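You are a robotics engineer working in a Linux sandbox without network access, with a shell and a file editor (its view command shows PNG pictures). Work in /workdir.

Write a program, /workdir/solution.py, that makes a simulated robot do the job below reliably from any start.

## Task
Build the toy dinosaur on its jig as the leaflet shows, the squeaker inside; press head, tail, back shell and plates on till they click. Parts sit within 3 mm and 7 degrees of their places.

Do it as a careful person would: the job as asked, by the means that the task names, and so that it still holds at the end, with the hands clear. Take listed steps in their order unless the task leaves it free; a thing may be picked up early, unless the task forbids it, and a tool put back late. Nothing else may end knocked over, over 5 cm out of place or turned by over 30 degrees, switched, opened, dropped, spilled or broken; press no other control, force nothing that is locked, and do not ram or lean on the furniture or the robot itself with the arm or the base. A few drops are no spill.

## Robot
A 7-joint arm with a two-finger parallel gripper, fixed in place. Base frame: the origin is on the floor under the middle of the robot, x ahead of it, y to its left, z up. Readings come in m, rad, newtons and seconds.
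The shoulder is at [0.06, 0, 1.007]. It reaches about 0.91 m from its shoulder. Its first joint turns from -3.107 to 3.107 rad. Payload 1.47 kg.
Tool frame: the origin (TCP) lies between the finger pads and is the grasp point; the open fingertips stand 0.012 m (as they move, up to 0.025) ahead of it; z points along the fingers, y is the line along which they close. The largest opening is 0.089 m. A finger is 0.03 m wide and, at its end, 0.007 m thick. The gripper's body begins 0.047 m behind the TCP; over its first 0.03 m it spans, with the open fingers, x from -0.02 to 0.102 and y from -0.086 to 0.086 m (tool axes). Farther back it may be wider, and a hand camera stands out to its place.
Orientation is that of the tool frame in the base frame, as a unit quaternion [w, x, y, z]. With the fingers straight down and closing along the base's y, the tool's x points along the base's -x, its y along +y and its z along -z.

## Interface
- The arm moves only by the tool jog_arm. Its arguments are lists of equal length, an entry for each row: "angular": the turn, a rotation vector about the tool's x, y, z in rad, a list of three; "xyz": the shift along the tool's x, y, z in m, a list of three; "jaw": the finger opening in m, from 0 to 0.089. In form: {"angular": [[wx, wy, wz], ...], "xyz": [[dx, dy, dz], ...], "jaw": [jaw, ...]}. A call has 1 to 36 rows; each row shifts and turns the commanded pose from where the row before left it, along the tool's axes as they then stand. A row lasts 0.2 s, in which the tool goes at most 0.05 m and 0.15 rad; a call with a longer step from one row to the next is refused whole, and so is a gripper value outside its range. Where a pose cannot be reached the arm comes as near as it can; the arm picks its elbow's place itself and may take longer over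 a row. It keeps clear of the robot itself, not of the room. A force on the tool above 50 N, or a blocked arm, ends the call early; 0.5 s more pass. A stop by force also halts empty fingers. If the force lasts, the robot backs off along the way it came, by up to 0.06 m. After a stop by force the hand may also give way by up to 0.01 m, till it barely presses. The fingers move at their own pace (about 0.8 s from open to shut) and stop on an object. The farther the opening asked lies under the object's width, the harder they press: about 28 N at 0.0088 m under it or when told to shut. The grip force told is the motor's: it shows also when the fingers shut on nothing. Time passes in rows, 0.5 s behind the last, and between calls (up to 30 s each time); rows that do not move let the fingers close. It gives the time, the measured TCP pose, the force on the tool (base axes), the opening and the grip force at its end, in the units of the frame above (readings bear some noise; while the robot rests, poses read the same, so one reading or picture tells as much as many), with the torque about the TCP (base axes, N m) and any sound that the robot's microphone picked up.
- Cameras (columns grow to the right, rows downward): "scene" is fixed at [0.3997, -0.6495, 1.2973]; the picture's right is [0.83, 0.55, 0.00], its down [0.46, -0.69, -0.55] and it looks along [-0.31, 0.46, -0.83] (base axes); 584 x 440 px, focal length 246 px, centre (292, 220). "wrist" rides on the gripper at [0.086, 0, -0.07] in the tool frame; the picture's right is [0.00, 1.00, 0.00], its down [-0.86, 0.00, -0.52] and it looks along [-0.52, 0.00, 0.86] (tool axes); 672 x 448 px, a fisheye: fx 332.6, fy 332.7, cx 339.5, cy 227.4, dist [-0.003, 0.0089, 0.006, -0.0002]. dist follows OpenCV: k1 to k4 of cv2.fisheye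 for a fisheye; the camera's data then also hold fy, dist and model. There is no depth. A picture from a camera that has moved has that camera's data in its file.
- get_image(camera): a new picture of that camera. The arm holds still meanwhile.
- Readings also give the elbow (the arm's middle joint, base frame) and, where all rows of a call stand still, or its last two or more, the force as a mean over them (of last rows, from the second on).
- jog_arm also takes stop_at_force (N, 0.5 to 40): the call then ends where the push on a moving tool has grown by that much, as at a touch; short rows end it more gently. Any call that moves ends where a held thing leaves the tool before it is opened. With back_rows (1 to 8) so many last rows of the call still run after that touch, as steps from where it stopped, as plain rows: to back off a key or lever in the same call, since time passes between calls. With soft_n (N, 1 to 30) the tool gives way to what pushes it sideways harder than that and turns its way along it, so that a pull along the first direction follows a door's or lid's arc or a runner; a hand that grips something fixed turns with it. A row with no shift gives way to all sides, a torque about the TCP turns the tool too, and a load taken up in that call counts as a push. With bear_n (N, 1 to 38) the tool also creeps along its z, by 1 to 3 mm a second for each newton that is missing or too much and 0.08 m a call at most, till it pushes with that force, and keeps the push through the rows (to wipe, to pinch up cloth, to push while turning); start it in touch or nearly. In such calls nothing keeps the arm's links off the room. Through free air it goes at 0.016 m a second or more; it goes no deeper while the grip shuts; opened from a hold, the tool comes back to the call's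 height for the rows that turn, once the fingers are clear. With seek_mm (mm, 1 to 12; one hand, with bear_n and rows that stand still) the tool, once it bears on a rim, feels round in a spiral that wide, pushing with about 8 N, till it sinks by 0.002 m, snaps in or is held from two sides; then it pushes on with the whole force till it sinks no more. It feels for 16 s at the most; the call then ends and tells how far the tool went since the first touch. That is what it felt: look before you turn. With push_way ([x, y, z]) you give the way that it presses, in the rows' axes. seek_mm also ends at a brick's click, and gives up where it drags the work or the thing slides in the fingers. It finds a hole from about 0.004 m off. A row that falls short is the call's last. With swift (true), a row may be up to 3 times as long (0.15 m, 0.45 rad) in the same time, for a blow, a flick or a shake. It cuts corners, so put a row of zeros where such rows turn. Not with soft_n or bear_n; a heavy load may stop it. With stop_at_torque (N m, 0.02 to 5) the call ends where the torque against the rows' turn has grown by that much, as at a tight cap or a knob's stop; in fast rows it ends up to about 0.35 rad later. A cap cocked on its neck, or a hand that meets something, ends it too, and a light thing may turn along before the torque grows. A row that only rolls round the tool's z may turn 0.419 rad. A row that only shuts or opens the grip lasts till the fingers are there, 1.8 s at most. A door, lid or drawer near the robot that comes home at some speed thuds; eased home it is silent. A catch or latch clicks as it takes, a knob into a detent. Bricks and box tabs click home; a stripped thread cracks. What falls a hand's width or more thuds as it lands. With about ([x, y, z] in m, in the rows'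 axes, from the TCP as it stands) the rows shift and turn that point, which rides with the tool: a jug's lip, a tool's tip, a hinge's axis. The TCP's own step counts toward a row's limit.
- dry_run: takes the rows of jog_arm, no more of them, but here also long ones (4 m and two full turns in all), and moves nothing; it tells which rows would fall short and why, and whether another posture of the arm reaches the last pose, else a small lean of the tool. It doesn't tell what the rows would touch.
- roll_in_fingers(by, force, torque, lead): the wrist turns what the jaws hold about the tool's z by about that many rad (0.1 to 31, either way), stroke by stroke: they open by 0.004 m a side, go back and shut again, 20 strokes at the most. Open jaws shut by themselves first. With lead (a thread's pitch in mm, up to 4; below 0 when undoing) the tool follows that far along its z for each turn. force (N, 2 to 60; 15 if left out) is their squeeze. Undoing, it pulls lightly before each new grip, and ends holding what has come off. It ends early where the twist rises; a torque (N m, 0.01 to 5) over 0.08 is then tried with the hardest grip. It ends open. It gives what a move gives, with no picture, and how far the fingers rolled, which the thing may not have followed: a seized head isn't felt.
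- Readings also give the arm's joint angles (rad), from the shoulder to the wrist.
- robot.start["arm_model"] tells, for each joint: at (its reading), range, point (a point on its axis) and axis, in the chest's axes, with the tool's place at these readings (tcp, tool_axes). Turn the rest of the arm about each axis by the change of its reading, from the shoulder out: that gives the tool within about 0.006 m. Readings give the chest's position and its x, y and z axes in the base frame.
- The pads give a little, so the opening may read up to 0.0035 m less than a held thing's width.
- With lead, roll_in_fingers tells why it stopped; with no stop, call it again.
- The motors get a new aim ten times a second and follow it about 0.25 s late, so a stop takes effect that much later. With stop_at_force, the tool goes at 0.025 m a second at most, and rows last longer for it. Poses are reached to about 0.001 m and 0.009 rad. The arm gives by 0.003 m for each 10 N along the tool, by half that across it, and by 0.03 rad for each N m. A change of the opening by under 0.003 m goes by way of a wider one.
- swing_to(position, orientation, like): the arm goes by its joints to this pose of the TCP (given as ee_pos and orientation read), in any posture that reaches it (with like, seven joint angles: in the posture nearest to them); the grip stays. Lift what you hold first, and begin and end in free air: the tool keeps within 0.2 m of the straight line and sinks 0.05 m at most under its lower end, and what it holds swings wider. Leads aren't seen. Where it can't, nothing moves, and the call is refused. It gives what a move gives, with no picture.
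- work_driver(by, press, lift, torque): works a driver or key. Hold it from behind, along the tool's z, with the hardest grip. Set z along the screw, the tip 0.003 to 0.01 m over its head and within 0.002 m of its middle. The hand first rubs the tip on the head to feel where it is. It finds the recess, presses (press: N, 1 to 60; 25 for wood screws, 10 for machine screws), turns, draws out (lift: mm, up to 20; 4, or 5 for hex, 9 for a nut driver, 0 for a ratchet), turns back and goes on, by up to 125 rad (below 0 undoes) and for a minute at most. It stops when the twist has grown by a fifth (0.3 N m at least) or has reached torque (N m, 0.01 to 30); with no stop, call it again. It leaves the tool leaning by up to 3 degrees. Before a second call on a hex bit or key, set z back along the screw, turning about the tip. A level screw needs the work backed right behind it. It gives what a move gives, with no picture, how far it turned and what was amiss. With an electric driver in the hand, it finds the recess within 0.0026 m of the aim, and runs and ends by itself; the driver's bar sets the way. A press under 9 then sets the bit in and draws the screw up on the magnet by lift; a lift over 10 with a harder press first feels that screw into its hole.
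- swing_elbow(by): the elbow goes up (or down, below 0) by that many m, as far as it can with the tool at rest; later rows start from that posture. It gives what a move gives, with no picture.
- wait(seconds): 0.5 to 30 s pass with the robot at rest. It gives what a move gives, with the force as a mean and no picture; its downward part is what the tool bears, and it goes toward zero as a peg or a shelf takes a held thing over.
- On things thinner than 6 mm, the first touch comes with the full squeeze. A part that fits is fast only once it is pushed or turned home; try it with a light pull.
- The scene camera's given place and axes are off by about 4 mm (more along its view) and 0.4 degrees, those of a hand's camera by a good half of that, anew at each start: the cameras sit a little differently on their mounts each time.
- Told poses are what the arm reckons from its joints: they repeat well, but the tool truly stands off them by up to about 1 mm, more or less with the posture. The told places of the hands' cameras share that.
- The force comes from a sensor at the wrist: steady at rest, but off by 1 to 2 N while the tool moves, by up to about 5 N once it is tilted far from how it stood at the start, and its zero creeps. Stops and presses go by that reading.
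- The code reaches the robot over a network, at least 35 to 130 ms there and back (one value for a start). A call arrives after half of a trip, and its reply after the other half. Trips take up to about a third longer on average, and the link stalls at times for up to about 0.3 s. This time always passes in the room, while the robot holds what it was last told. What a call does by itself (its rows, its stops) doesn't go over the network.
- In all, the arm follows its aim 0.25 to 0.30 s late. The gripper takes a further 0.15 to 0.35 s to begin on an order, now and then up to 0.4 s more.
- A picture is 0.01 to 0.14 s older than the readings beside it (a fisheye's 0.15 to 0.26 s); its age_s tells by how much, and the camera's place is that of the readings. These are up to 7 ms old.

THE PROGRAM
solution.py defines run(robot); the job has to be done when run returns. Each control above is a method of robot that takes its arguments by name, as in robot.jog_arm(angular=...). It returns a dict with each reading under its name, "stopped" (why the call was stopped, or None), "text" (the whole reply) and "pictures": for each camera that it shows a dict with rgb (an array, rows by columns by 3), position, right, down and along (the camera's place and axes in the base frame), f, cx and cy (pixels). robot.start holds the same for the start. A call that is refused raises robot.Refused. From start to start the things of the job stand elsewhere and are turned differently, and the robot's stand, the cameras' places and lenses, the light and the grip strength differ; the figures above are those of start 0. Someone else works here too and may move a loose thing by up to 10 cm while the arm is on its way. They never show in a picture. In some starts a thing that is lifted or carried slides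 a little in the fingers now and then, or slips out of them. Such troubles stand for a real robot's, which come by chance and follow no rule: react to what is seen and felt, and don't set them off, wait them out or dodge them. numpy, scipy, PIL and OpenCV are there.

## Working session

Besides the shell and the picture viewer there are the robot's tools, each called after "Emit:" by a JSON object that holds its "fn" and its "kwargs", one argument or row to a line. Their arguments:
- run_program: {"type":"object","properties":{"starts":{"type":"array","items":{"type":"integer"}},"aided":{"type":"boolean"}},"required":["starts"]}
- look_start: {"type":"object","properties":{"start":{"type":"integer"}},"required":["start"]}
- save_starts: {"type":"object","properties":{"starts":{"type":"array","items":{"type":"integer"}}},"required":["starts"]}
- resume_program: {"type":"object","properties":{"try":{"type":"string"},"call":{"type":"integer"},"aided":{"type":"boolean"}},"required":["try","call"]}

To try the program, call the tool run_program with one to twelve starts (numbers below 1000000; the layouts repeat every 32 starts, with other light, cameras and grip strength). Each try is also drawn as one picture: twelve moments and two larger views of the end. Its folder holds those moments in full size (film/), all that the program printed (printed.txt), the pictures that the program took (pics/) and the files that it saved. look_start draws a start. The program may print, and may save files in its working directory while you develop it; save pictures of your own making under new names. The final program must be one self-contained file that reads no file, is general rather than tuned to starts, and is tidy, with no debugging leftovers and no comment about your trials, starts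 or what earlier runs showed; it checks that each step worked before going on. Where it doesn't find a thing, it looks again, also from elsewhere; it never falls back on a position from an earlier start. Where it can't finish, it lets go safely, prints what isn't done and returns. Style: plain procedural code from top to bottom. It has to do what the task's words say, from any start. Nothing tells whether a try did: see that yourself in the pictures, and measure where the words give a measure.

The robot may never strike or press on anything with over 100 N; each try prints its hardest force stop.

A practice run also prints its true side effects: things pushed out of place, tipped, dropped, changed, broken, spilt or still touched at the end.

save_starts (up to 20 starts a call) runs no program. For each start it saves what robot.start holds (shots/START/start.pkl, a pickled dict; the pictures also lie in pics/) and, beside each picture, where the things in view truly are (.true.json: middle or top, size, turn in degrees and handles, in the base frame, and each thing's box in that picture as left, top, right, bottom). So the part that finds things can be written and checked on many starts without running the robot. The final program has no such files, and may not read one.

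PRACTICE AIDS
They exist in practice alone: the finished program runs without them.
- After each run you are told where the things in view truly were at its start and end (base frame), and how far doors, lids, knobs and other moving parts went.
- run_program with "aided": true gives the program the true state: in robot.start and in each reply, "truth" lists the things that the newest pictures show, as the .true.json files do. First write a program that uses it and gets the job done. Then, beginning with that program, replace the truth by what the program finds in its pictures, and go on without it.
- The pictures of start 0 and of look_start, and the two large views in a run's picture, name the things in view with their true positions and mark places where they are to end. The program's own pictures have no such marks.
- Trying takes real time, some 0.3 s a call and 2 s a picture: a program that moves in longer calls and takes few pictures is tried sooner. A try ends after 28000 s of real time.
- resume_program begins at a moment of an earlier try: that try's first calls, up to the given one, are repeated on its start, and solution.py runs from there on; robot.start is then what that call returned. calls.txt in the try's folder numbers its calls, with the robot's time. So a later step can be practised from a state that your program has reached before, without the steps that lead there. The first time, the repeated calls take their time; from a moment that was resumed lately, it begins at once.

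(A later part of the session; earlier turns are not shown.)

```bash
cd /workdir && cat src/i_plan.py
```

```text
# ---------------------------------------------------------------- choosing a grip that suits both ends of a move

def clears_own_part(shape, grip):
    """Whether a held part touches the hand with the pads alone."""
    distances = box_distances(carry(grip["in_hand"], shape["skin"][::2]), hand_boxes(grip["width"] + 3 * MM))
    return distances[0].min() > 0 and distances[1:].min() > 2 * MM


def waist(part, x, half):
    """The points of a part's surface (in its own frame) that lie within half of x along it, all in mm."""
    skin = part["shape"]["skin"] / MM
    return skin[np.abs(skin[:, 0] - x) < half]


def level_grips(part):
    """Grips as in GRIPS across a long part that has rolled over: level, or a little aslant where it is narrower that way."""
    rolls, found = roll_of(part["T"]) + np.linspace(-0.4, 0.4, 17), []
    for x in WAISTS.get(part["kind"], ()) if abs(rolls[8]) > 0.4 else ():
        points = waist(part, x, 6)
        widths = np.ptp(points[:, 1:] @ [np.cos(rolls), -np.sin(rolls)], axis=0)
        for k in (8, widths.argmin()) if widths.min() < widths[8] - 3 else (8,):
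            found.append((5 + max(0, widths[k] - widths.min() - 3), 0, -np.degrees(rolls[k]), x,
                          (points[:, 2].min() + points[:, 2].max()) / 2, widths[k], (9, 5, 3)))
    return found


def grips_for(part):
    """All ways to hold a part, the best first and those that missed it later. Each gives the part's pose in the tool's frame."""
    kind, found = part["kind"], []
    for cost, spin, roll, x, z, width, depths in GRIPS[kind] + level_grips(part):
        for flip in (0,) if kind in ROUND + TWO_WAY and not roll else (0, 180):
            for tilt in range(-90, 91, 15):
                axes = Rotation.from_euler("XZY", [roll, spin + flip, tilt], degrees=True).as_matrix() @ downward(0)
                name = (round(cost), x, flip, tilt)
                extra = 0.7 * (tilt / 45) ** 2 + 1.5 * part["history"].count(name)
                for rank, depth in enumerate(depths):
                    for side in (0, 3, -3, 5.5, -5.5, 8, -8, 10, -10, 12, -12):
                        pinch = np.array([side * MM, 0, tip_reach(width * MM) - depth * MM])
                        found.append({"in_hand": pose(pinch - axes.T @ [x * MM, 0, z * MM], axes.T), "width": width * MM, "pinch": pinch,
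                                      "name": name, "style": cost, "cost": cost + extra + 0.5 * rank + 1.5 * (side / 12) ** 2})
    return sorted(found, key=lambda grip: grip["cost"])


def alike_poses(kind, T):
    """The poses in which a part is the same as in this one."""
    if kind in ROUND and lean(T) > 0.05:
        T = pose(T[:3, 3], np.column_stack([np.cross(unit(np.cross(UP, T[:3, 2])), T[:3, 2]), unit(np.cross(UP, T[:3, 2])), T[:3, 2]]))
    count = 24 if kind in ROUND else 2 if kind in TWO_WAY else 1
    return [T @ flat_pose(0, 0, 0, 2 * np.pi * k / count) for k in range(count)]


def site(point, part, held):
    """What the hand and the arm have to keep clear of when they work on a part at a point."""
    return {"cloud": surroundings(point, [part]), "sky": skyline([part] * held), "low_sky": skyline([part], least=0.015),
            "free": not held and not on_toy(part)}


def stance(T, width, margins, least, where, load, dearest):
    """The best way for the arm to come straight down to a tool pose, with the widest opening that has room there."""
    slant = np.arccos(-T[2, 2].clip(-1, 1))
    options = sorted(postures(T), key=posture_cost) if slant < 1.6 and dearest > 0 and floor_room(T, width) > least else []
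    if not options or 0.8 * slant ** 2 + posture_cost(options[0]) > dearest:
        return None
    shut, rooms = clearance(T, width, where["cloud"]), []
    for margin, cost in margins if shut > least else ():
        room = min(clearance(shifted(T, lift * UP), width + 2 * margin, where["cloud"]) for lift in (0, 0.012, 0.035))
        if room > least:
            rooms.append((cost + 3 * ramp(-min(room, shut), -least - 0.004, -least) ** 2, margin))
        if room > least + 0.004:
            break
    for posture in options if rooms else ():
        cost, margin = min(rooms)
        arm = arm_cloud(T, posture["elbow"], posture["wrist"])
        lift = 0.003 - headroom(where["sky"], np.vstack([hand_cloud(width + 2 * margin), load]), T, posture["elbow"], posture["wrist"])
        way_down = (clearance(shifted(T, high * UP), width + 2 * margin, where["cloud"]) for high in np.arange(0.045, lift, 0.012))
        if lift < 0.18 and np.all(arm[:, 2] > where["low_sky"][map_cells(arm)]) and all(room > 2 * MM for room in way_down):
            above = nearest_posture(shifted(T, lift * UP), posture["joints"])
            if above and np.abs(above["joints"] - posture["joints"]).max() < 0.5 + 3 * lift:
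                cost += 0.8 * slant ** 2 + max(posture_cost(posture), posture_cost(above)) + 5 * max(0, lift - 0.08)
                return {"tool": T, "above": shifted(T, lift * UP), "joints": above["joints"], "opening": width + 2 * margin, "cost": cost}
    return None


def swing_cost(a, b):
    """Larger for a long way between two postures, the more so where the forearm has to turn over."""
    return 0.05 * np.abs(b - a).max() + 1.5 * max(0, abs(b[4] - a[4]) - 1.3)


def best_stance(tools, joints, dearest, *details):
    best = None
    for T in sorted(tools, key=lambda T: abs(wrap(heading(T) - bearing(T[:3, 3])))):
        found = stance(T, *details, dearest)
        if found and found["cost"] + swing_cost(joints, found["joints"]) < dearest:
            best = dict(found, cost=found["cost"] + swing_cost(joints, found["joints"]))
            dearest = best["cost"] - 0.15
            if dearest < 0.05:
                break
    return best


def plan_pick(part, grip, where, dearest):
    """The best stance for picking a part up. One that is free to turn also comes into line between pads that are askew."""
    margins, up, best = ((7 * MM, 0), (4.5 * MM, 0.5), (3 * MM, 1.5)), part["T"][2, :3], None
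    askew = [(0, [(0, 0, 0)], margins)]
    if part["kind"] in PLATES and floor_under(part["T"][None, :3, 3])[0] < part["T"][2, 3] + 5 * MM:
        if lean(part["T"]) < 0.2 and grip["style"] == 0:
            askew += [(2.5, [(0, 0, 0.25), (0, 0, -0.25)], margins[:1]),
                      (5, [(roll, 0, yaw) for roll in (0.2, -0.2) for yaw in (0.25, -0.25)], margins[:1])]
        elif lean(part["T"]) > 1:
            askew += [(cost, [up * yaw, -up * yaw], margins[:1]) for cost, yaw in ((3, 0.2), (7, 0.4))]
    elif part["kind"] in WAISTS and where["free"]:
        askew += [(cost, [up * yaw, -up * yaw], ((margin * MM, 0),)) for cost, yaw, margin in ((6, 0.3, 10), (9, 0.55, 14.5))]
    pinch = pose(carry(inverse(grip["in_hand"]), grip["pinch"]))
    for cost, turns, margins in askew:
        tools = [part["T"] @ pinch @ pose(R=turn(by)) @ inverse(part["T"] @ pinch) @ T @ inverse(grip["in_hand"])
                 for T in alike_poses(part["kind"], part["T"]) for by in turns]
        found = best_stance(tools, state["joints"], dearest - cost, grip["width"], margins, 0.8 * MM, where, np.zeros((0, 3)))
        if found:
            dearest = found["cost"] + cost
            best = dict(found, cost=dearest)
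    return best


def plan_place(part, grip, goals, where, joints, dearest):
    """The best stance for setting a part that is held so at one of the goals."""
    load, best = carry(grip["in_hand"], part["shape"]["skin"][::4]), None
    in_socket = carry(goals[0], part["shape"]["skin"])[:, 2].min() > state["table_height"] + 5 * MM
    for high, cost in LET_GO.get(part["kind"], ((0, 0),)) if in_socket else LET_GO_ON_TABLE:
        tools = [shifted(T, UP * high * MM) @ inverse(grip["in_hand"]) for goal in goals for T in alike_poses(part["kind"], goal)]
        found = best_stance(tools, joints, dearest - cost, grip["width"], ((4 * MM, 0), (2 * MM, 0.3)), -0.3 * MM, where, load)
        if found:
            dearest = found["cost"] + cost
            best = dict(found, cost=dearest, goal=shifted(found["tool"] @ grip["in_hand"], -UP * high * MM))
    return best


def plan_move(part, goals, dearest, picks, styles=np.inf):
    """The cheapest grip with which the part can be both picked up and set at one of the goals; None if there is none.

    picks keeps the stances for picking the part up from one call to the next.
    """
    source, target, best = site(middle_of(part), part, False), site(goals[0][:3, 3], part, True), None
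    for number, grip in enumerate(grips_for(part)):
        left = dearest - grip["cost"]
        if left < 0.3:
            break
        if grip["style"] <= styles:
            if number not in picks:
                picks[number] = clears_own_part(part["shape"], grip) and plan_pick(part, grip, source, 14)
            pick = picks[number]
            place = pick and plan_place(part, grip, goals, target, pick["joints"], left - pick["cost"])
            if place:
                dearest = grip["cost"] + pick["cost"] + place["cost"]
                best = {"grip": grip, "pick": pick, "place": place, "cost": dearest}
    return best


def free_spots(part):
    """Three places on the table in easy reach, with room round them, to set a part down; the best first."""
    heights, grid = skyline([part], least=0.015) - state["table_height"], map_points(z=state["table_height"])
    room, elbow_room = (cv2.distanceTransform(free.astype(np.uint8), cv2.DIST_L2, 5) * CELL
                        for free in ((heights < 0.016) & on_table(grid), heights < 0.15))
    out, spots = np.linalg.norm((grid - state["shoulder"])[..., :2], axis=2), []
    liking = (np.minimum(room - part["shape"]["radius"], 0.08) + 0.3 * np.minimum(elbow_room, 0.2) - 0.2 * np.abs(out - 0.48)
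              - 0.6 * (np.abs(out - 0.52) - 0.1).clip(0) - 0.03 * np.linalg.norm(grid - middle_of(part), axis=2) - (room < 0.03))
    for _ in range(3):
        spots.append(grid.reshape(-1, 3)[liking.argmax()])
        liking[np.linalg.norm(grid - spots[-1], axis=2) < 0.14] = -9
    return spots


def set_down(part, R, spot):
    """The poses in which a part that is turned by R rests on a spot, facing all ways."""
    return [resting(part["shape"], turn(UP * yaw) @ R, spot, spot[2]) for yaw in np.radians(np.arange(0, 360, 30))]


def stopovers(part, spot):
    """Ways to put a part down so as to grip it anew: a name, what is then left to pay, the poses, and what bears it."""
    kind, shape, found = part["kind"], part["shape"], []
    for board in things("board") if kind in PLATES else ():
        for slot in (board["T"] @ pose(np.array([x, RAIL_Y, 8]) * MM) for fits, x, _ in RAIL_SLOTS if fits == kind):
            if not any(np.linalg.norm((middle_of(other) - slot[:3, 3])[:2]) < 0.015 for other in things(*PLATES)):
                found.append(("slot", 4 + 100 * max(0, np.linalg.norm((slot[:3, 3] - state["shoulder"])[:2]) - 0.69), [slot], [board]))
    found.append(("upright", 14 if kind in PLATES else 3.5, set_down(part, np.eye(3), spot)[:1 if kind in ROUND else 12], []))
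    lying = [("lying", 7 if kind in ROUND else 12, turn([0, -np.pi / 2, 0]) @ turn(UP * np.pi / 2))] if kind in ROUND + PLATES else []
    for name, left, R in lying + ([("edge", 6, turn([0, np.radians(-PLATE_EDGE), 0]))] if kind in PLATES else []):
        found.append((name, left, [resting(shape, turn(UP * (bearing(spot) + aside)) @ R, spot, spot[2]) for aside in (0, -0.6, 0.6)], []))
    if kind in ("belly", "back") and abs(roll_of(part["T"])) > 0.4:
        for left, tipped in ((5, (0, 0.5, 0)), (7, (0, 0.9, 0)), (8, (0.5, 0, 0))):
            found.append(("tipped", left, set_down(part, turn(tipped), spot) + set_down(part, turn(np.negative(tipped)), spot), []))
    yaws = bearing(spot) - heading(part["T"]) + np.array([0, -0.5, 0.5, np.pi, np.pi - 0.5, np.pi + 0.5])
    return found + [("as it is", 16, [resting(shape, turn(UP * yaw) @ part["T"][:3, :3], spot, spot[2]) for yaw in yaws], [])]


def touching(top, tilt, at):
    """The tool poses, facing all ways, in which the shut fingertips touch a place from above with this spot of theirs (mm)."""
    turns = [turn(UP * (heading(top) + yaw)) @ turn([0, -tilt, 0]) @ downward(0) for yaw in np.radians(np.arange(0, 360, 30))]
    return [pose(top[:3, 3] - R @ [at[0] * MM, at[1] * MM, tip_reach(0)], R) for R in turns]


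def hindrances(part, where):
    """The surface points that a part could run into as it slides along its floor."""
    return cKDTree(where["cloud"][where["cloud"][:, 2] > skin_of(part)[:, 2].min() + 2.5 * MM, :3])


def stroke_stance(tools, stroke, least, where):
    """The stance for the first of these poses from which the shut fingertips are free to make a stroke."""
    for tool in tools:
        stances = [stance(T, 0, ((0, 0),), least, where, np.zeros((0, 3)), 4.5) for T in (tool, shifted(tool, stroke))]
        if all(stances):
            return dict(stances[0], stroke=stroke)
    return None


def plan_roll(part):
    """A stance and a level stroke with which the shut fingertips roll a head or a tail back toward its foot."""
    T, points = part["T"], carry(part["T"], waist(part, WAISTS[part["kind"]][0], 7) * MM)
    top, where = np.append(points.mean(0)[:2], points[:, 2].max()), site(middle_of(part), part, False)
    across = unit(np.cross(UP, T[:3, 0]))
    for way in (way for way in (across, -across) if way @ T[:3, 2] < 0.35 and where["free"]):
        rolled = np.vstack([skin_of(part) + far * way for far in (0.01, 0.02)])
        if np.ptp(floor_under(rolled)) == 0 and hindrances(part, where).query(rolled)[0].min() > 3 * MM:
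            turns = [(turn(way * tilt) @ downward(np.arctan2(way[1], way[0]) + yaw), tilt)
                     for tilt in (0, 0.35, -0.35) for yaw in (0, np.pi)]
            tools = [pose(top - 11 * MM * way - R[:, 2] * (tip_reach(0) + 7 * MM * abs(tilt)), R) for R, tilt in turns]
            found = stroke_stance(tools, STROKE * way, 2 * MM, where)
            if found:
                return found
    return None


def plan_drag(part):
    """A stance and a level stroke with which the shut fingertips draw a part away from what hems it in."""
    def room(by):
        return others.query(skin[::4] + by, distance_upper_bound=0.05)[0].clip(0, 0.05).mean()

    skin, middle, where = skin_of(part), middle_of(part), site(middle_of(part), part, False)
    others, crest, floor = hindrances(part, where), skin[skin[:, 2] > skin[:, 2].max() - 1.5 * MM], floor_under(middle[None])[0]
    strokes = [turn(UP * yaw)[:, 0] * STROKE * share for yaw in np.radians(np.arange(0, 360, 30)) for share in (1, 0.6)]
    for stroke in sorted(strokes, key=room, reverse=True) if skin[:, 2].min() < floor + 3 * MM else ():
        swept = np.vstack([skin + share * stroke for share in (0.5, 1)])
        if room(stroke) > room(0) + 3 * MM and floor_under(middle[None] + 1.2 * stroke)[0] == floor and others.query(swept)[0].min() > MM:
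            for top in (crest.mean(0), (crest.mean(0) + 2 * crest[np.argmax(crest @ stroke)]) / 3):
                tools = [tool for tilt, side in TOUCHES for tool in touching(pose(top), tilt, (side, 0))]
                found = stroke_stance(tools, stroke, MM, where)
                if found:
                    return found
    return None


def plan_step(part, goals):
    """The next move for a part: straight to a goal or to a stopover, where that is too hard or the part lies on the toy."""
    picks = {}
    best = None if on_toy(part) else plan_move(part, goals, 16, picks, styles=3)
    for rank, spot in enumerate(free_spots(part)):
        for name, left, poses, bearers in stopovers(part, spot) if not best or best["cost"] > (18 if rank else 4.5) else ():
            left += 8 * part["history"].count(name) + rank + 30 * (name == "as it is" and np.linalg.norm(spot - middle_of(part)) < 0.07)
            move = plan_move(part, poses, (best["cost"] if best else 45) - left, picks)
            if move:
                best = dict(move, cost=move["cost"] + left, bearers=bearers, stop=name)
    return best


def plan_for(part, goals):
    """What to do next with a part: roll it back, carry it, or first draw it out where it is hard to get at."""
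    may_stroke = part["history"][-3:] != ("stroke",) * 3
    roll = may_stroke and part["kind"] in ON_POSTS and abs(roll_of(part["T"])) > 0.8 and plan_roll(part)
    if roll:
        return roll
    step = plan_step(part, goals)
    hard = not step or step["grip"]["cost"] + step["pick"]["cost"] > 9 and (part["failures"] > 0 or over_jig(middle_of(part)))
    return may_stroke and hard and plan_drag(part) or step


def plan_press(part):
    """A stance for pressing on a part's top with the shut fingertips."""
    top, where = part["T"] @ pose(UP * SOCKETS[part["kind"]][2] * MM), site(middle_of(part), part, False)
    for dearest, least in ((2.5, 0), (4, -MM), (12, -MM)):
        for tilt, side in TOUCHES[:7]:
            tools = touching(top, tilt, (side, 3 * (part["kind"] in PLATES)))
            found = best_stance(tools, state["joints"], dearest, 0, ((0, 0),), least, where, np.zeros((0, 3)))
            if found:
                return found
    return None
```

```bash
cd /workdir && cat src/j_handle.py src/e_room.py
```

```text
# ---------------------------------------------------------------- handling a part

def holding():
    return state["gap"] > 3 * MM


def has_stayed(part):
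    """Whether a last picture from above still shows the part where it was seen; its pose is refined by that."""
    view, screens, doubt = take_view(), members(things("board", "tray") + toy()), [0.001] * 3 + [0.02] * 3
    shown = contour(part["shape"], part["T"], view, screens)["length"] > 40
    if shown and part["failures"] < 2 and fit(members([part]), [view], doubt, screens=screens)[1] < 0.4:
        return False
    part["T"] = fit(members([part]), state["last_views"] + [view], doubt, widths=(2, 1.5, 1, 1), screens=screens)[0] @ part["T"]
    return True


def come_down(tool, opening):
    """Lowers the open fingers round a part; for a grip near the floor they feel for that. Returns the pose reached."""
    slide(shifted(tool, UP * (state["tool"][2, 3] - tool[2, 3])))
    room = floor_room(tool, opening)
    if slide(shifted(tool, UP * 4 * MM), stride=0.005, stop_at_force=5)["stopped"]:
        return None
    if room < 2.5 * MM and push_down(6 * MM + room, 3):
        error = floor_room(state["tool"], opening)
        if error > 3 * MM:
            return None
        tool = shifted(tool, UP * error)
        slide(tool, rest=1)
    elif slide(tool, stride=0.002, rest=1, stop_at_force=4)["stopped"] and state["tool"][2, 3] > tool[2, 3] + 2.5 * MM:
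        return None
    return tool


def pick_up(part, grip, pick):
    """Grips a part and lifts it. Tells whether the hand holds it."""
    set_jaw(pick["opening"])
    before = middle_of(part)
    if not travel(pick["above"], pick["joints"]) or not has_stayed(part):
        return False
    tool = come_down(shifted(pick["tool"], middle_of(part) - before), pick["opening"])
    if tool is not None:
        if part["kind"] in PLATES and grip["style"]:
            set_jaw(grip["width"] - 2 * MM)
        set_jaw(0)
        if abs(state["gap"] - grip["width"]) < max(2.5 * MM, 0.1 * grip["width"]):
            aside = (carry(inverse(state["tool"]) @ tool, grip["pinch"]) - grip["pinch"]) * [1, 0, 1]
            state["held"], part["in_hand"], part["pinch"] = part, shifted(grip["in_hand"], aside), grip["pinch"]
        else:
            set_jaw(max(pick["opening"], state["gap"] + 6 * MM))
    slide(shifted(state["tool"], UP * 0.02), stride=0.008)
    slide(shifted(state["tool"], UP * (pick["above"][2, 3] - state["tool"][2, 3])))
    if state["held"] is None:
        part["history"] += (grip["name"],)
    return state["held"] is not None and holding()


def measure_in_hand(part, view, screens):
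    """Finds the held part between the fingers, also where it has slid or swung."""
    T, across, pinch = state["tool"] @ part["in_hand"], state["tool"][:3, 1], carry(state["tool"], part["pinch"])
    level = unit(np.cross(UP, across))
    axes = np.column_stack([level, across, np.cross(level, across)])
    down, best = axes[:, 2] * -np.sign(axes[2, 2]), (0.3, T)
    edgewise = part["kind"] in PLATES and abs(T[:3, 1] @ across) < 0.5
    twists = (-0.24, -0.12, 0.12, 0.24) if edgewise or part["kind"] in ON_POSTS else ()
    swings = (-0.6, -0.45, -0.3, -0.15, 0.15, 0.3, 0.45, 0.6)
    rounds = ([(0, slid, 0, 0) for slid in (0, 3, 6, 9, 12)],
              [(0, slid, 0, 0) for slid in (-4, -8)] + [(aside, slid, 0, 0) for aside in (-8, -4, 4, 8) for slid in (0, 4, 8)]
              + [(0, slid, 0, twisted) for slid in (0, 4) for twisted in twists],
              [(0, slid, swung, 0) for slid in (0, 5, 10) for swung in swings],
              [(0, 0, swung, twisted) for swung in swings[2:6] for twisted in twists])
    for guessed in rounds:
        for aside, slid, swung, twisted in guessed:
            R = turn(swung * across + twisted * T[:3, 1 if edgewise else 2])
            start = pose(pinch + (aside * level + slid * down) * MM, R) @ pose(-pinch) @ T
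            odd = bool(aside or swung or twisted)
            moved = odd or slid != 0
            doubt = np.array([0.0008 + 0.001 * odd, 0.0004, 0.001 + 0.001 * moved, 0.008, 0.015 + 0.04 * moved, 0.015])
            if edgewise or twisted:
                doubt[[1, 3, 5]] += 0.0005, 0.04, 0.04
            motion, quality = fit([(part["shape"], start)], [view], doubt, axes, (5, 3, 2, 1.5, 1, 1), screens)
            placed = carry(start @ inverse(T), pinch)
            strain = max(0, np.linalg.norm(carry(motion, placed) - placed) / MM - 1.5)
            best = max(best, (quality - 0.05 * moved - 0.05 * odd - 0.08 * strain, motion @ start), key=lambda found: found[0])
        if best[0] > 0.48:
            break
    part["in_hand"] = inverse(state["tool"]) @ best[1]
    return best[0]


def locate(group, views, screens):
    """How far things that are joined stand off from where they were taken to be; None if the views don't show them."""
    others = members(thing for thing in toy() if not any(thing is other for other in group))
    for widths, doubt in (((5, 3, 2, 1.5, 1, 1), 0.001), ((16, 11, 7, 5, 3, 2, 1.5, 1, 1), 0.008)):
        spread = [doubt, doubt, 0.0006, 0.001, 0.001, 10 * doubt]
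        motion, quality = fit(members(group), views, spread, widths=widths, screens=others + screens)
        if quality > 0.5:
            return motion
    return None


def aim(part, goal, bearers):
    """Measures the held part and its goal in one picture. Returns the goal as seen; None if it isn't there."""
    view = take_view()
    if not holding():
        return None
    measure_in_hand(part, view, members(bearers))
    motion = locate(bearers, [view], [(part["shape"], state["tool"] @ part["in_hand"])]) if bearers else np.eye(4)
    return None if motion is None else motion @ goal


def short_of(part, goal):
    """How far the held part is above its goal."""
    return (state["tool"] @ part["in_hand"])[2, 3] - goal[2, 3]


def hover(part, goal, height, aside=(0, 0)):
    """Brings the part over its goal, or a little aside (mm along and across the camera's line). Tells whether it was free to go."""
    across = unit(state["tool"][:3, 1] * [1, 1, 0])
    T = shifted(goal, UP * height + (aside[0] * np.cross(across, UP) + aside[1] * across) * MM) @ inverse(part["in_hand"])
    if slide(T, stride=0.005, rest=1, stop_at_force=5)["stopped"]:
        slide(shifted(state["tool"], UP * 8 * MM), stride=0.004)
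        return False
    return True


def push_in(part, goal, clicks):
    """Lowers the held part from just over its socket. Tells whether it went in. A head or tail is only started on its post."""
    (entry, inside), before = np.multiply(SOCKETS[part["kind"]][:2], MM), state["clicks"]
    if part["kind"] in ON_POSTS:
        push_down(short_of(part, goal) - LET_GO[part["kind"]][0][0] * MM, 4)
        return short_of(part, goal) < inside
    for force in (3, 5, 8):
        if not push_down(short_of(part, goal) + 9 * MM, force) or not holding():
            return False
        short = short_of(part, goal)
        if state["clicks"] > before and short < entry - 1.5 * MM:
            return True
        if short < 1.2 * MM and not clicks or force > 3 and short > inside:
            break
    return short < inside


def set_in(part, goal, seen, bearers):
    """Sets the held part into its socket, feeling round where it meets the rim. Returns its pose there, or None."""
    entry, clicks = SOCKETS[part["kind"]][0] * MM, part["kind"] in CLICKING and bearers[0]["kind"] != "board"
    blocked = 0
    for aside in FEELERS:
        blocked += not hover(part, seen, entry + 6 * MM)
        again = aim(part, goal, bearers)
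        if not holding() or blocked > 2:
            break
        seen = seen if again is None else again
        if hover(part, seen, entry + 4 * MM, aside) and push_in(part, seen, clicks):
            return seen
        slide(shifted(state["tool"], UP * max(0, entry + 6 * MM - short_of(part, seen))), stride=0.004)
    return None


def let_go(part, T, opening, away):
    """Opens the fingers and draws the hand away, out of reach of the part."""
    set_jaw(max(opening, state["gap"] + 4.5 * MM))
    state["held"], part["T"], part["sure"], part["fitted"] = None, T, False, False
    slide(shifted(state["tool"], away), stride=0.008)
    rise()


def deliver(part, place, bearers):
    """Carries the held part to where it goes, sets it there and lets go. Tells whether all that went well."""
    seen = aim(part, place["goal"], bearers) if travel(place["above"], place["joints"]) and holding() else None
    if seen is None:
        return False
    hover(part, seen, short_of(part, seen))
    if bearers:
        seen = set_in(part, place["goal"], seen, bearers)
    elif hover(part, seen, 16 * MM):
        push_down(short_of(part, seen) + 12 * MM, 2.5)
    if seen is None or not holding():
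        return False
    let_go(part, seen, place["opening"], UP * 0.02 if bearers else -0.03 * state["tool"][:3, 2])
    return True


def give_up(part):
    """Frees the hand after a move that went wrong: it sets the part down (and returns True), or notes where it fell."""
    if holding():
        rise()
        measure_in_hand(part, take_view(), [])
        spot, grip = free_spots(part)[0], {"in_hand": part["in_hand"], "width": state["gap"]}
        for R in (np.eye(3), part["T"][:3, :3], (state["tool"] @ part["in_hand"])[:3, :3]):
            place = holding() and plan_place(part, grip, set_down(part, R, spot), site(spot, part, True), state["joints"], 20)
            if place and deliver(part, place, []):
                return True
    if holding() and push_down(0.2, 3):
        let_go(part, state["tool"] @ part["in_hand"], 0, UP * 0.02)
        return True
    part["T"] = state["tool"] @ part["in_hand"]
    state.update(held=None, things=things(but=[part]), lost_at=np.append(middle_of(part)[:2], state["table_height"] + 0.015))
    slide(shifted(state["tool"], UP * 0.02))
    rise()
    return False


def approach(plan, height):
    """Brings the shut fingertips to a height over the place that they are to touch. Tells whether nothing was in the way."""
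    set_jaw(0)
    return (travel(plan["above"], plan["joints"])
            and not slide(shifted(plan["tool"], UP * height), stride=0.005, stop_at_force=4)["stopped"])


def stroke_over(part, plan):
    """Rolls or draws a part along under the shut fingertips."""
    if approach(plan, 6 * MM) and push_down(12 * MM, 3):
        slide(shifted(state["tool"], plan["stroke"]), stride=0.0012, bear_n=4, push_way=(-state["tool"][2, :3]).tolist())
    rise()
    part.update(sure=False, fitted=False, looks=0, failures=0, history=part["history"] + ("stroke",))
    state.update(last_seen=None, upset=over_jig(middle_of(part)))


def press(part):
    """Presses a part home with the shut fingertips, harder each time, till it clicks."""
    plan, before = plan_press(part), state["clicks"]
    forces = (3, 6, 9, 12, 16) if part["kind"] in ON_POSTS + ("back", "large plate") else (3, 6)
    for force in forces if plan and approach(plan, 12 * MM) else ():
        if not push_down(state["tool"][2, 3] - plan["tool"][2, 3] + 9 * MM, force) or state["clicks"] != before:
            break
    rise()


# ---------------------------------------------------------------- the room: what is where, and what is free

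def new_thing(kind, T, quality=1.0):
    return {"kind": kind, "shape": state["shapes"][kind], "T": T, "quality": quality, "built": False, "sure": False,
            "likeness": {kind: quality}, "fitted": False, "looks": 0, "failures": 0, "history": ()}


def things(*kinds, but=()):
    return [thing for thing in state["things"]
            if (not kinds or thing["kind"] in kinds) and not any(thing is other for other in but)]


def loose(*kinds):
    return [thing for thing in things(*kinds) if not thing["built"] and thing["kind"] not in FOOTPRINTS]


def toy():
    """The jig and all that is built on it."""
    return [thing for thing in things() if thing["built"] or thing["kind"] == "jig"]


def built():
    return [thing for thing in things() if thing["built"]]


def skin_of(thing):
    return carry(thing["T"], thing["shape"]["skin"])


def on_toy(part):
    """Whether a loose part touches one that is built in, or lies over the jig's rings."""
    rings = carry(things("jig")[0]["T"], [(x * MM, y * MM, 20 * MM) for x, y in LEG_SPOTS])
    skin = cKDTree(skin_of(part))
    return skin.query(rings)[0].min() < 16 * MM or any(skin.query(skin_of(thing))[0].min() < 3 * MM for thing in built())


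def quality_of(thing):
    return thing["quality"]


def members(group):
    return [(thing["shape"], thing["T"]) for thing in group]


def middle_of(thing):
    return carry(thing["T"], thing["shape"]["middle"])


def floor_under(points):
    """The height of the flat top (table, jig, tray or board) under each point."""
    heights = np.full(len(points), state["table_height"])
    for thing in things(*FLAT_TOPS):
        local = carry(inverse(thing["T"]), points) / MM
        for a, b, y, top in FLAT_TOPS[thing["kind"]]:
            inside = (np.abs(local[:, 0]) < a) & (np.abs(local[:, 1] - y) < b)
            heights[inside] = np.maximum(heights[inside], thing["T"][2, 3] + top * MM)
    return heights


def over_jig(points):
    a, b = FLAT_TOPS["jig"][0][:2]
    return np.all(np.abs(carry(inverse(things("jig")[0]["T"]), points)[..., :2]) < np.array([a, b]) * MM, -1)


def beyond_table(points):
    """How far each point lies past the table's far edge or its sides, where walls may stand."""
    local = carry(inverse(state["table"]), points)
    return np.maximum(local[:, 0] - state["table_size"][0], np.abs(local[:, 1]) - state["table_size"][1])


def map_points(cell=CELL, count=MAP_CELLS, middle=(0, 0), z=0.0):
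    steps = (np.arange(count) - count / 2 + 0.5) * cell
    x, y = np.meshgrid(steps + middle[0], steps + middle[1], indexing="ij")
    return np.dstack([x, y, np.full_like(x, z)])


def map_cells(points):
    return tuple(np.clip(points[:, :2] / CELL + MAP_CELLS / 2, 0, MAP_CELLS - 1).astype(int).T)


def height_map(group):
    heights = np.zeros((MAP_CELLS, MAP_CELLS), np.float32)
    for points in map(skin_of, group):
        np.maximum.at(heights, map_cells(points), points[:, 2].astype(np.float32))
    return heights


def skyline(but=(), least=TRAVEL_HEIGHT):
    """A map of the heights that the arm has to stay above while it travels."""
    heights = np.maximum(state["walls"], height_map(things(but=but))).clip(state["table_height"] + least - 0.015)
    return cv2.dilate(heights, cv2.getStructuringElement(cv2.MORPH_ELLIPSE, (7, 7))) + 0.015


def hand_cloud(gap):
    """Points all over the hand, in the tool frame."""
    steps = [[np.linspace(a, b, int((b - a) / 0.025) + 2) for a, b in zip(low, high)] for low, high in hand_boxes(gap)]
    points = np.vstack([np.stack(np.meshgrid(*along), -1).reshape(-1, 3) for along in steps])
    return np.vstack([points, points * [1, -1, 1]])


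def arm_cloud(T, elbow, wrist):
    """Points round the forearm and the wrist."""
    spine = np.vstack([np.linspace(elbow, wrist, 10), np.linspace(wrist, T[:3, 3] - HAND_LENGTH * T[:3, 2], 3)])
    rays = unit(np.array([(x, y, z) for x in (-1, 0, 1) for y in (-1, 0, 1) for z in (-1, 0)], float))
    return (spine[:, None] + 0.065 * rays).reshape(-1, 3)


def headroom(sky, cloud, T, elbow, wrist):
    """How far the hand's points and the arm stay above the skyline."""
    points = np.vstack([carry(T, cloud), arm_cloud(T, elbow, wrist)])
    return np.min(points[:, 2] - sky[map_cells(points)])


def surroundings(point, but=()):
    """The surface points of all things near a point, each with the extra distance to keep from it."""
    clouds = [np.zeros((0, 4))]
    for thing in things(but=but):
        if thing["quality"] > 0.45 and np.linalg.norm(middle_of(thing) - point) < thing["shape"]["radius"] + 0.35:
            points, extra = skin_of(thing), KEEP_OFF.get(thing["kind"], 0) * (thing["built"] or thing["kind"] in FOOTPRINTS)
            clouds.append(np.column_stack([points, np.full(len(points), extra * MM)]))
    cloud = np.vstack(clouds)
    low = (cloud[:, 2] < point[2] - 0.06) | ((cloud[:, 2] < point[2]) & (np.linalg.norm(cloud[:, :3] - point, axis=1) > 0.2))
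    return cloud[~low]


def box_distances(points, boxes):
    """Signed distances (boxes by points) of tool-frame points from the hand's boxes and their mirror images."""
    points = np.column_stack([points[:, 0], np.abs(points[:, 1]), points[:, 2]]).astype(np.float32)
    outside = np.maximum(boxes[:, :1].astype(np.float32) - points, points - boxes[:, 1:].astype(np.float32))
    return np.linalg.norm(np.maximum(outside, 0), axis=2) + np.minimum(outside.max(2), 0)


def floor_room(T, gap):
    """How far the hand stays above the flat tops; the parts behind the fingers count as larger."""
    corners = hand_boxes(gap)[:, np.array(list(np.ndindex(2, 2, 2))), [0, 1, 2]].reshape(-1, 3)
    corners = carry(T, np.vstack([corners, corners * [1, -1, 1]]))
    return np.min((corners[:, 2] - floor_under(corners)).reshape(2, -1, 8) - FLOOR_SLACK[:, None])


def clearance(T, gap, cloud):
    """The least distance between the hand and its surroundings."""
    boxes, least, local = hand_boxes(gap), floor_room(T, gap), carry(inverse(T), cloud[:, :3])
    for group in (slice(0, 3), slice(3, None)):
        low, high = boxes[group, 0].min(0) - 0.015, boxes[group, 1].max(0) + 0.015
        near = np.all((local < high) & (local > [low[0], -high[1], low[2]]), 1)
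        if near.any():
            least = min(least, np.min(box_distances(local[near], boxes[group]) - HAND_SLACK[group, None] - cloud[near, 3]))
    return least
```

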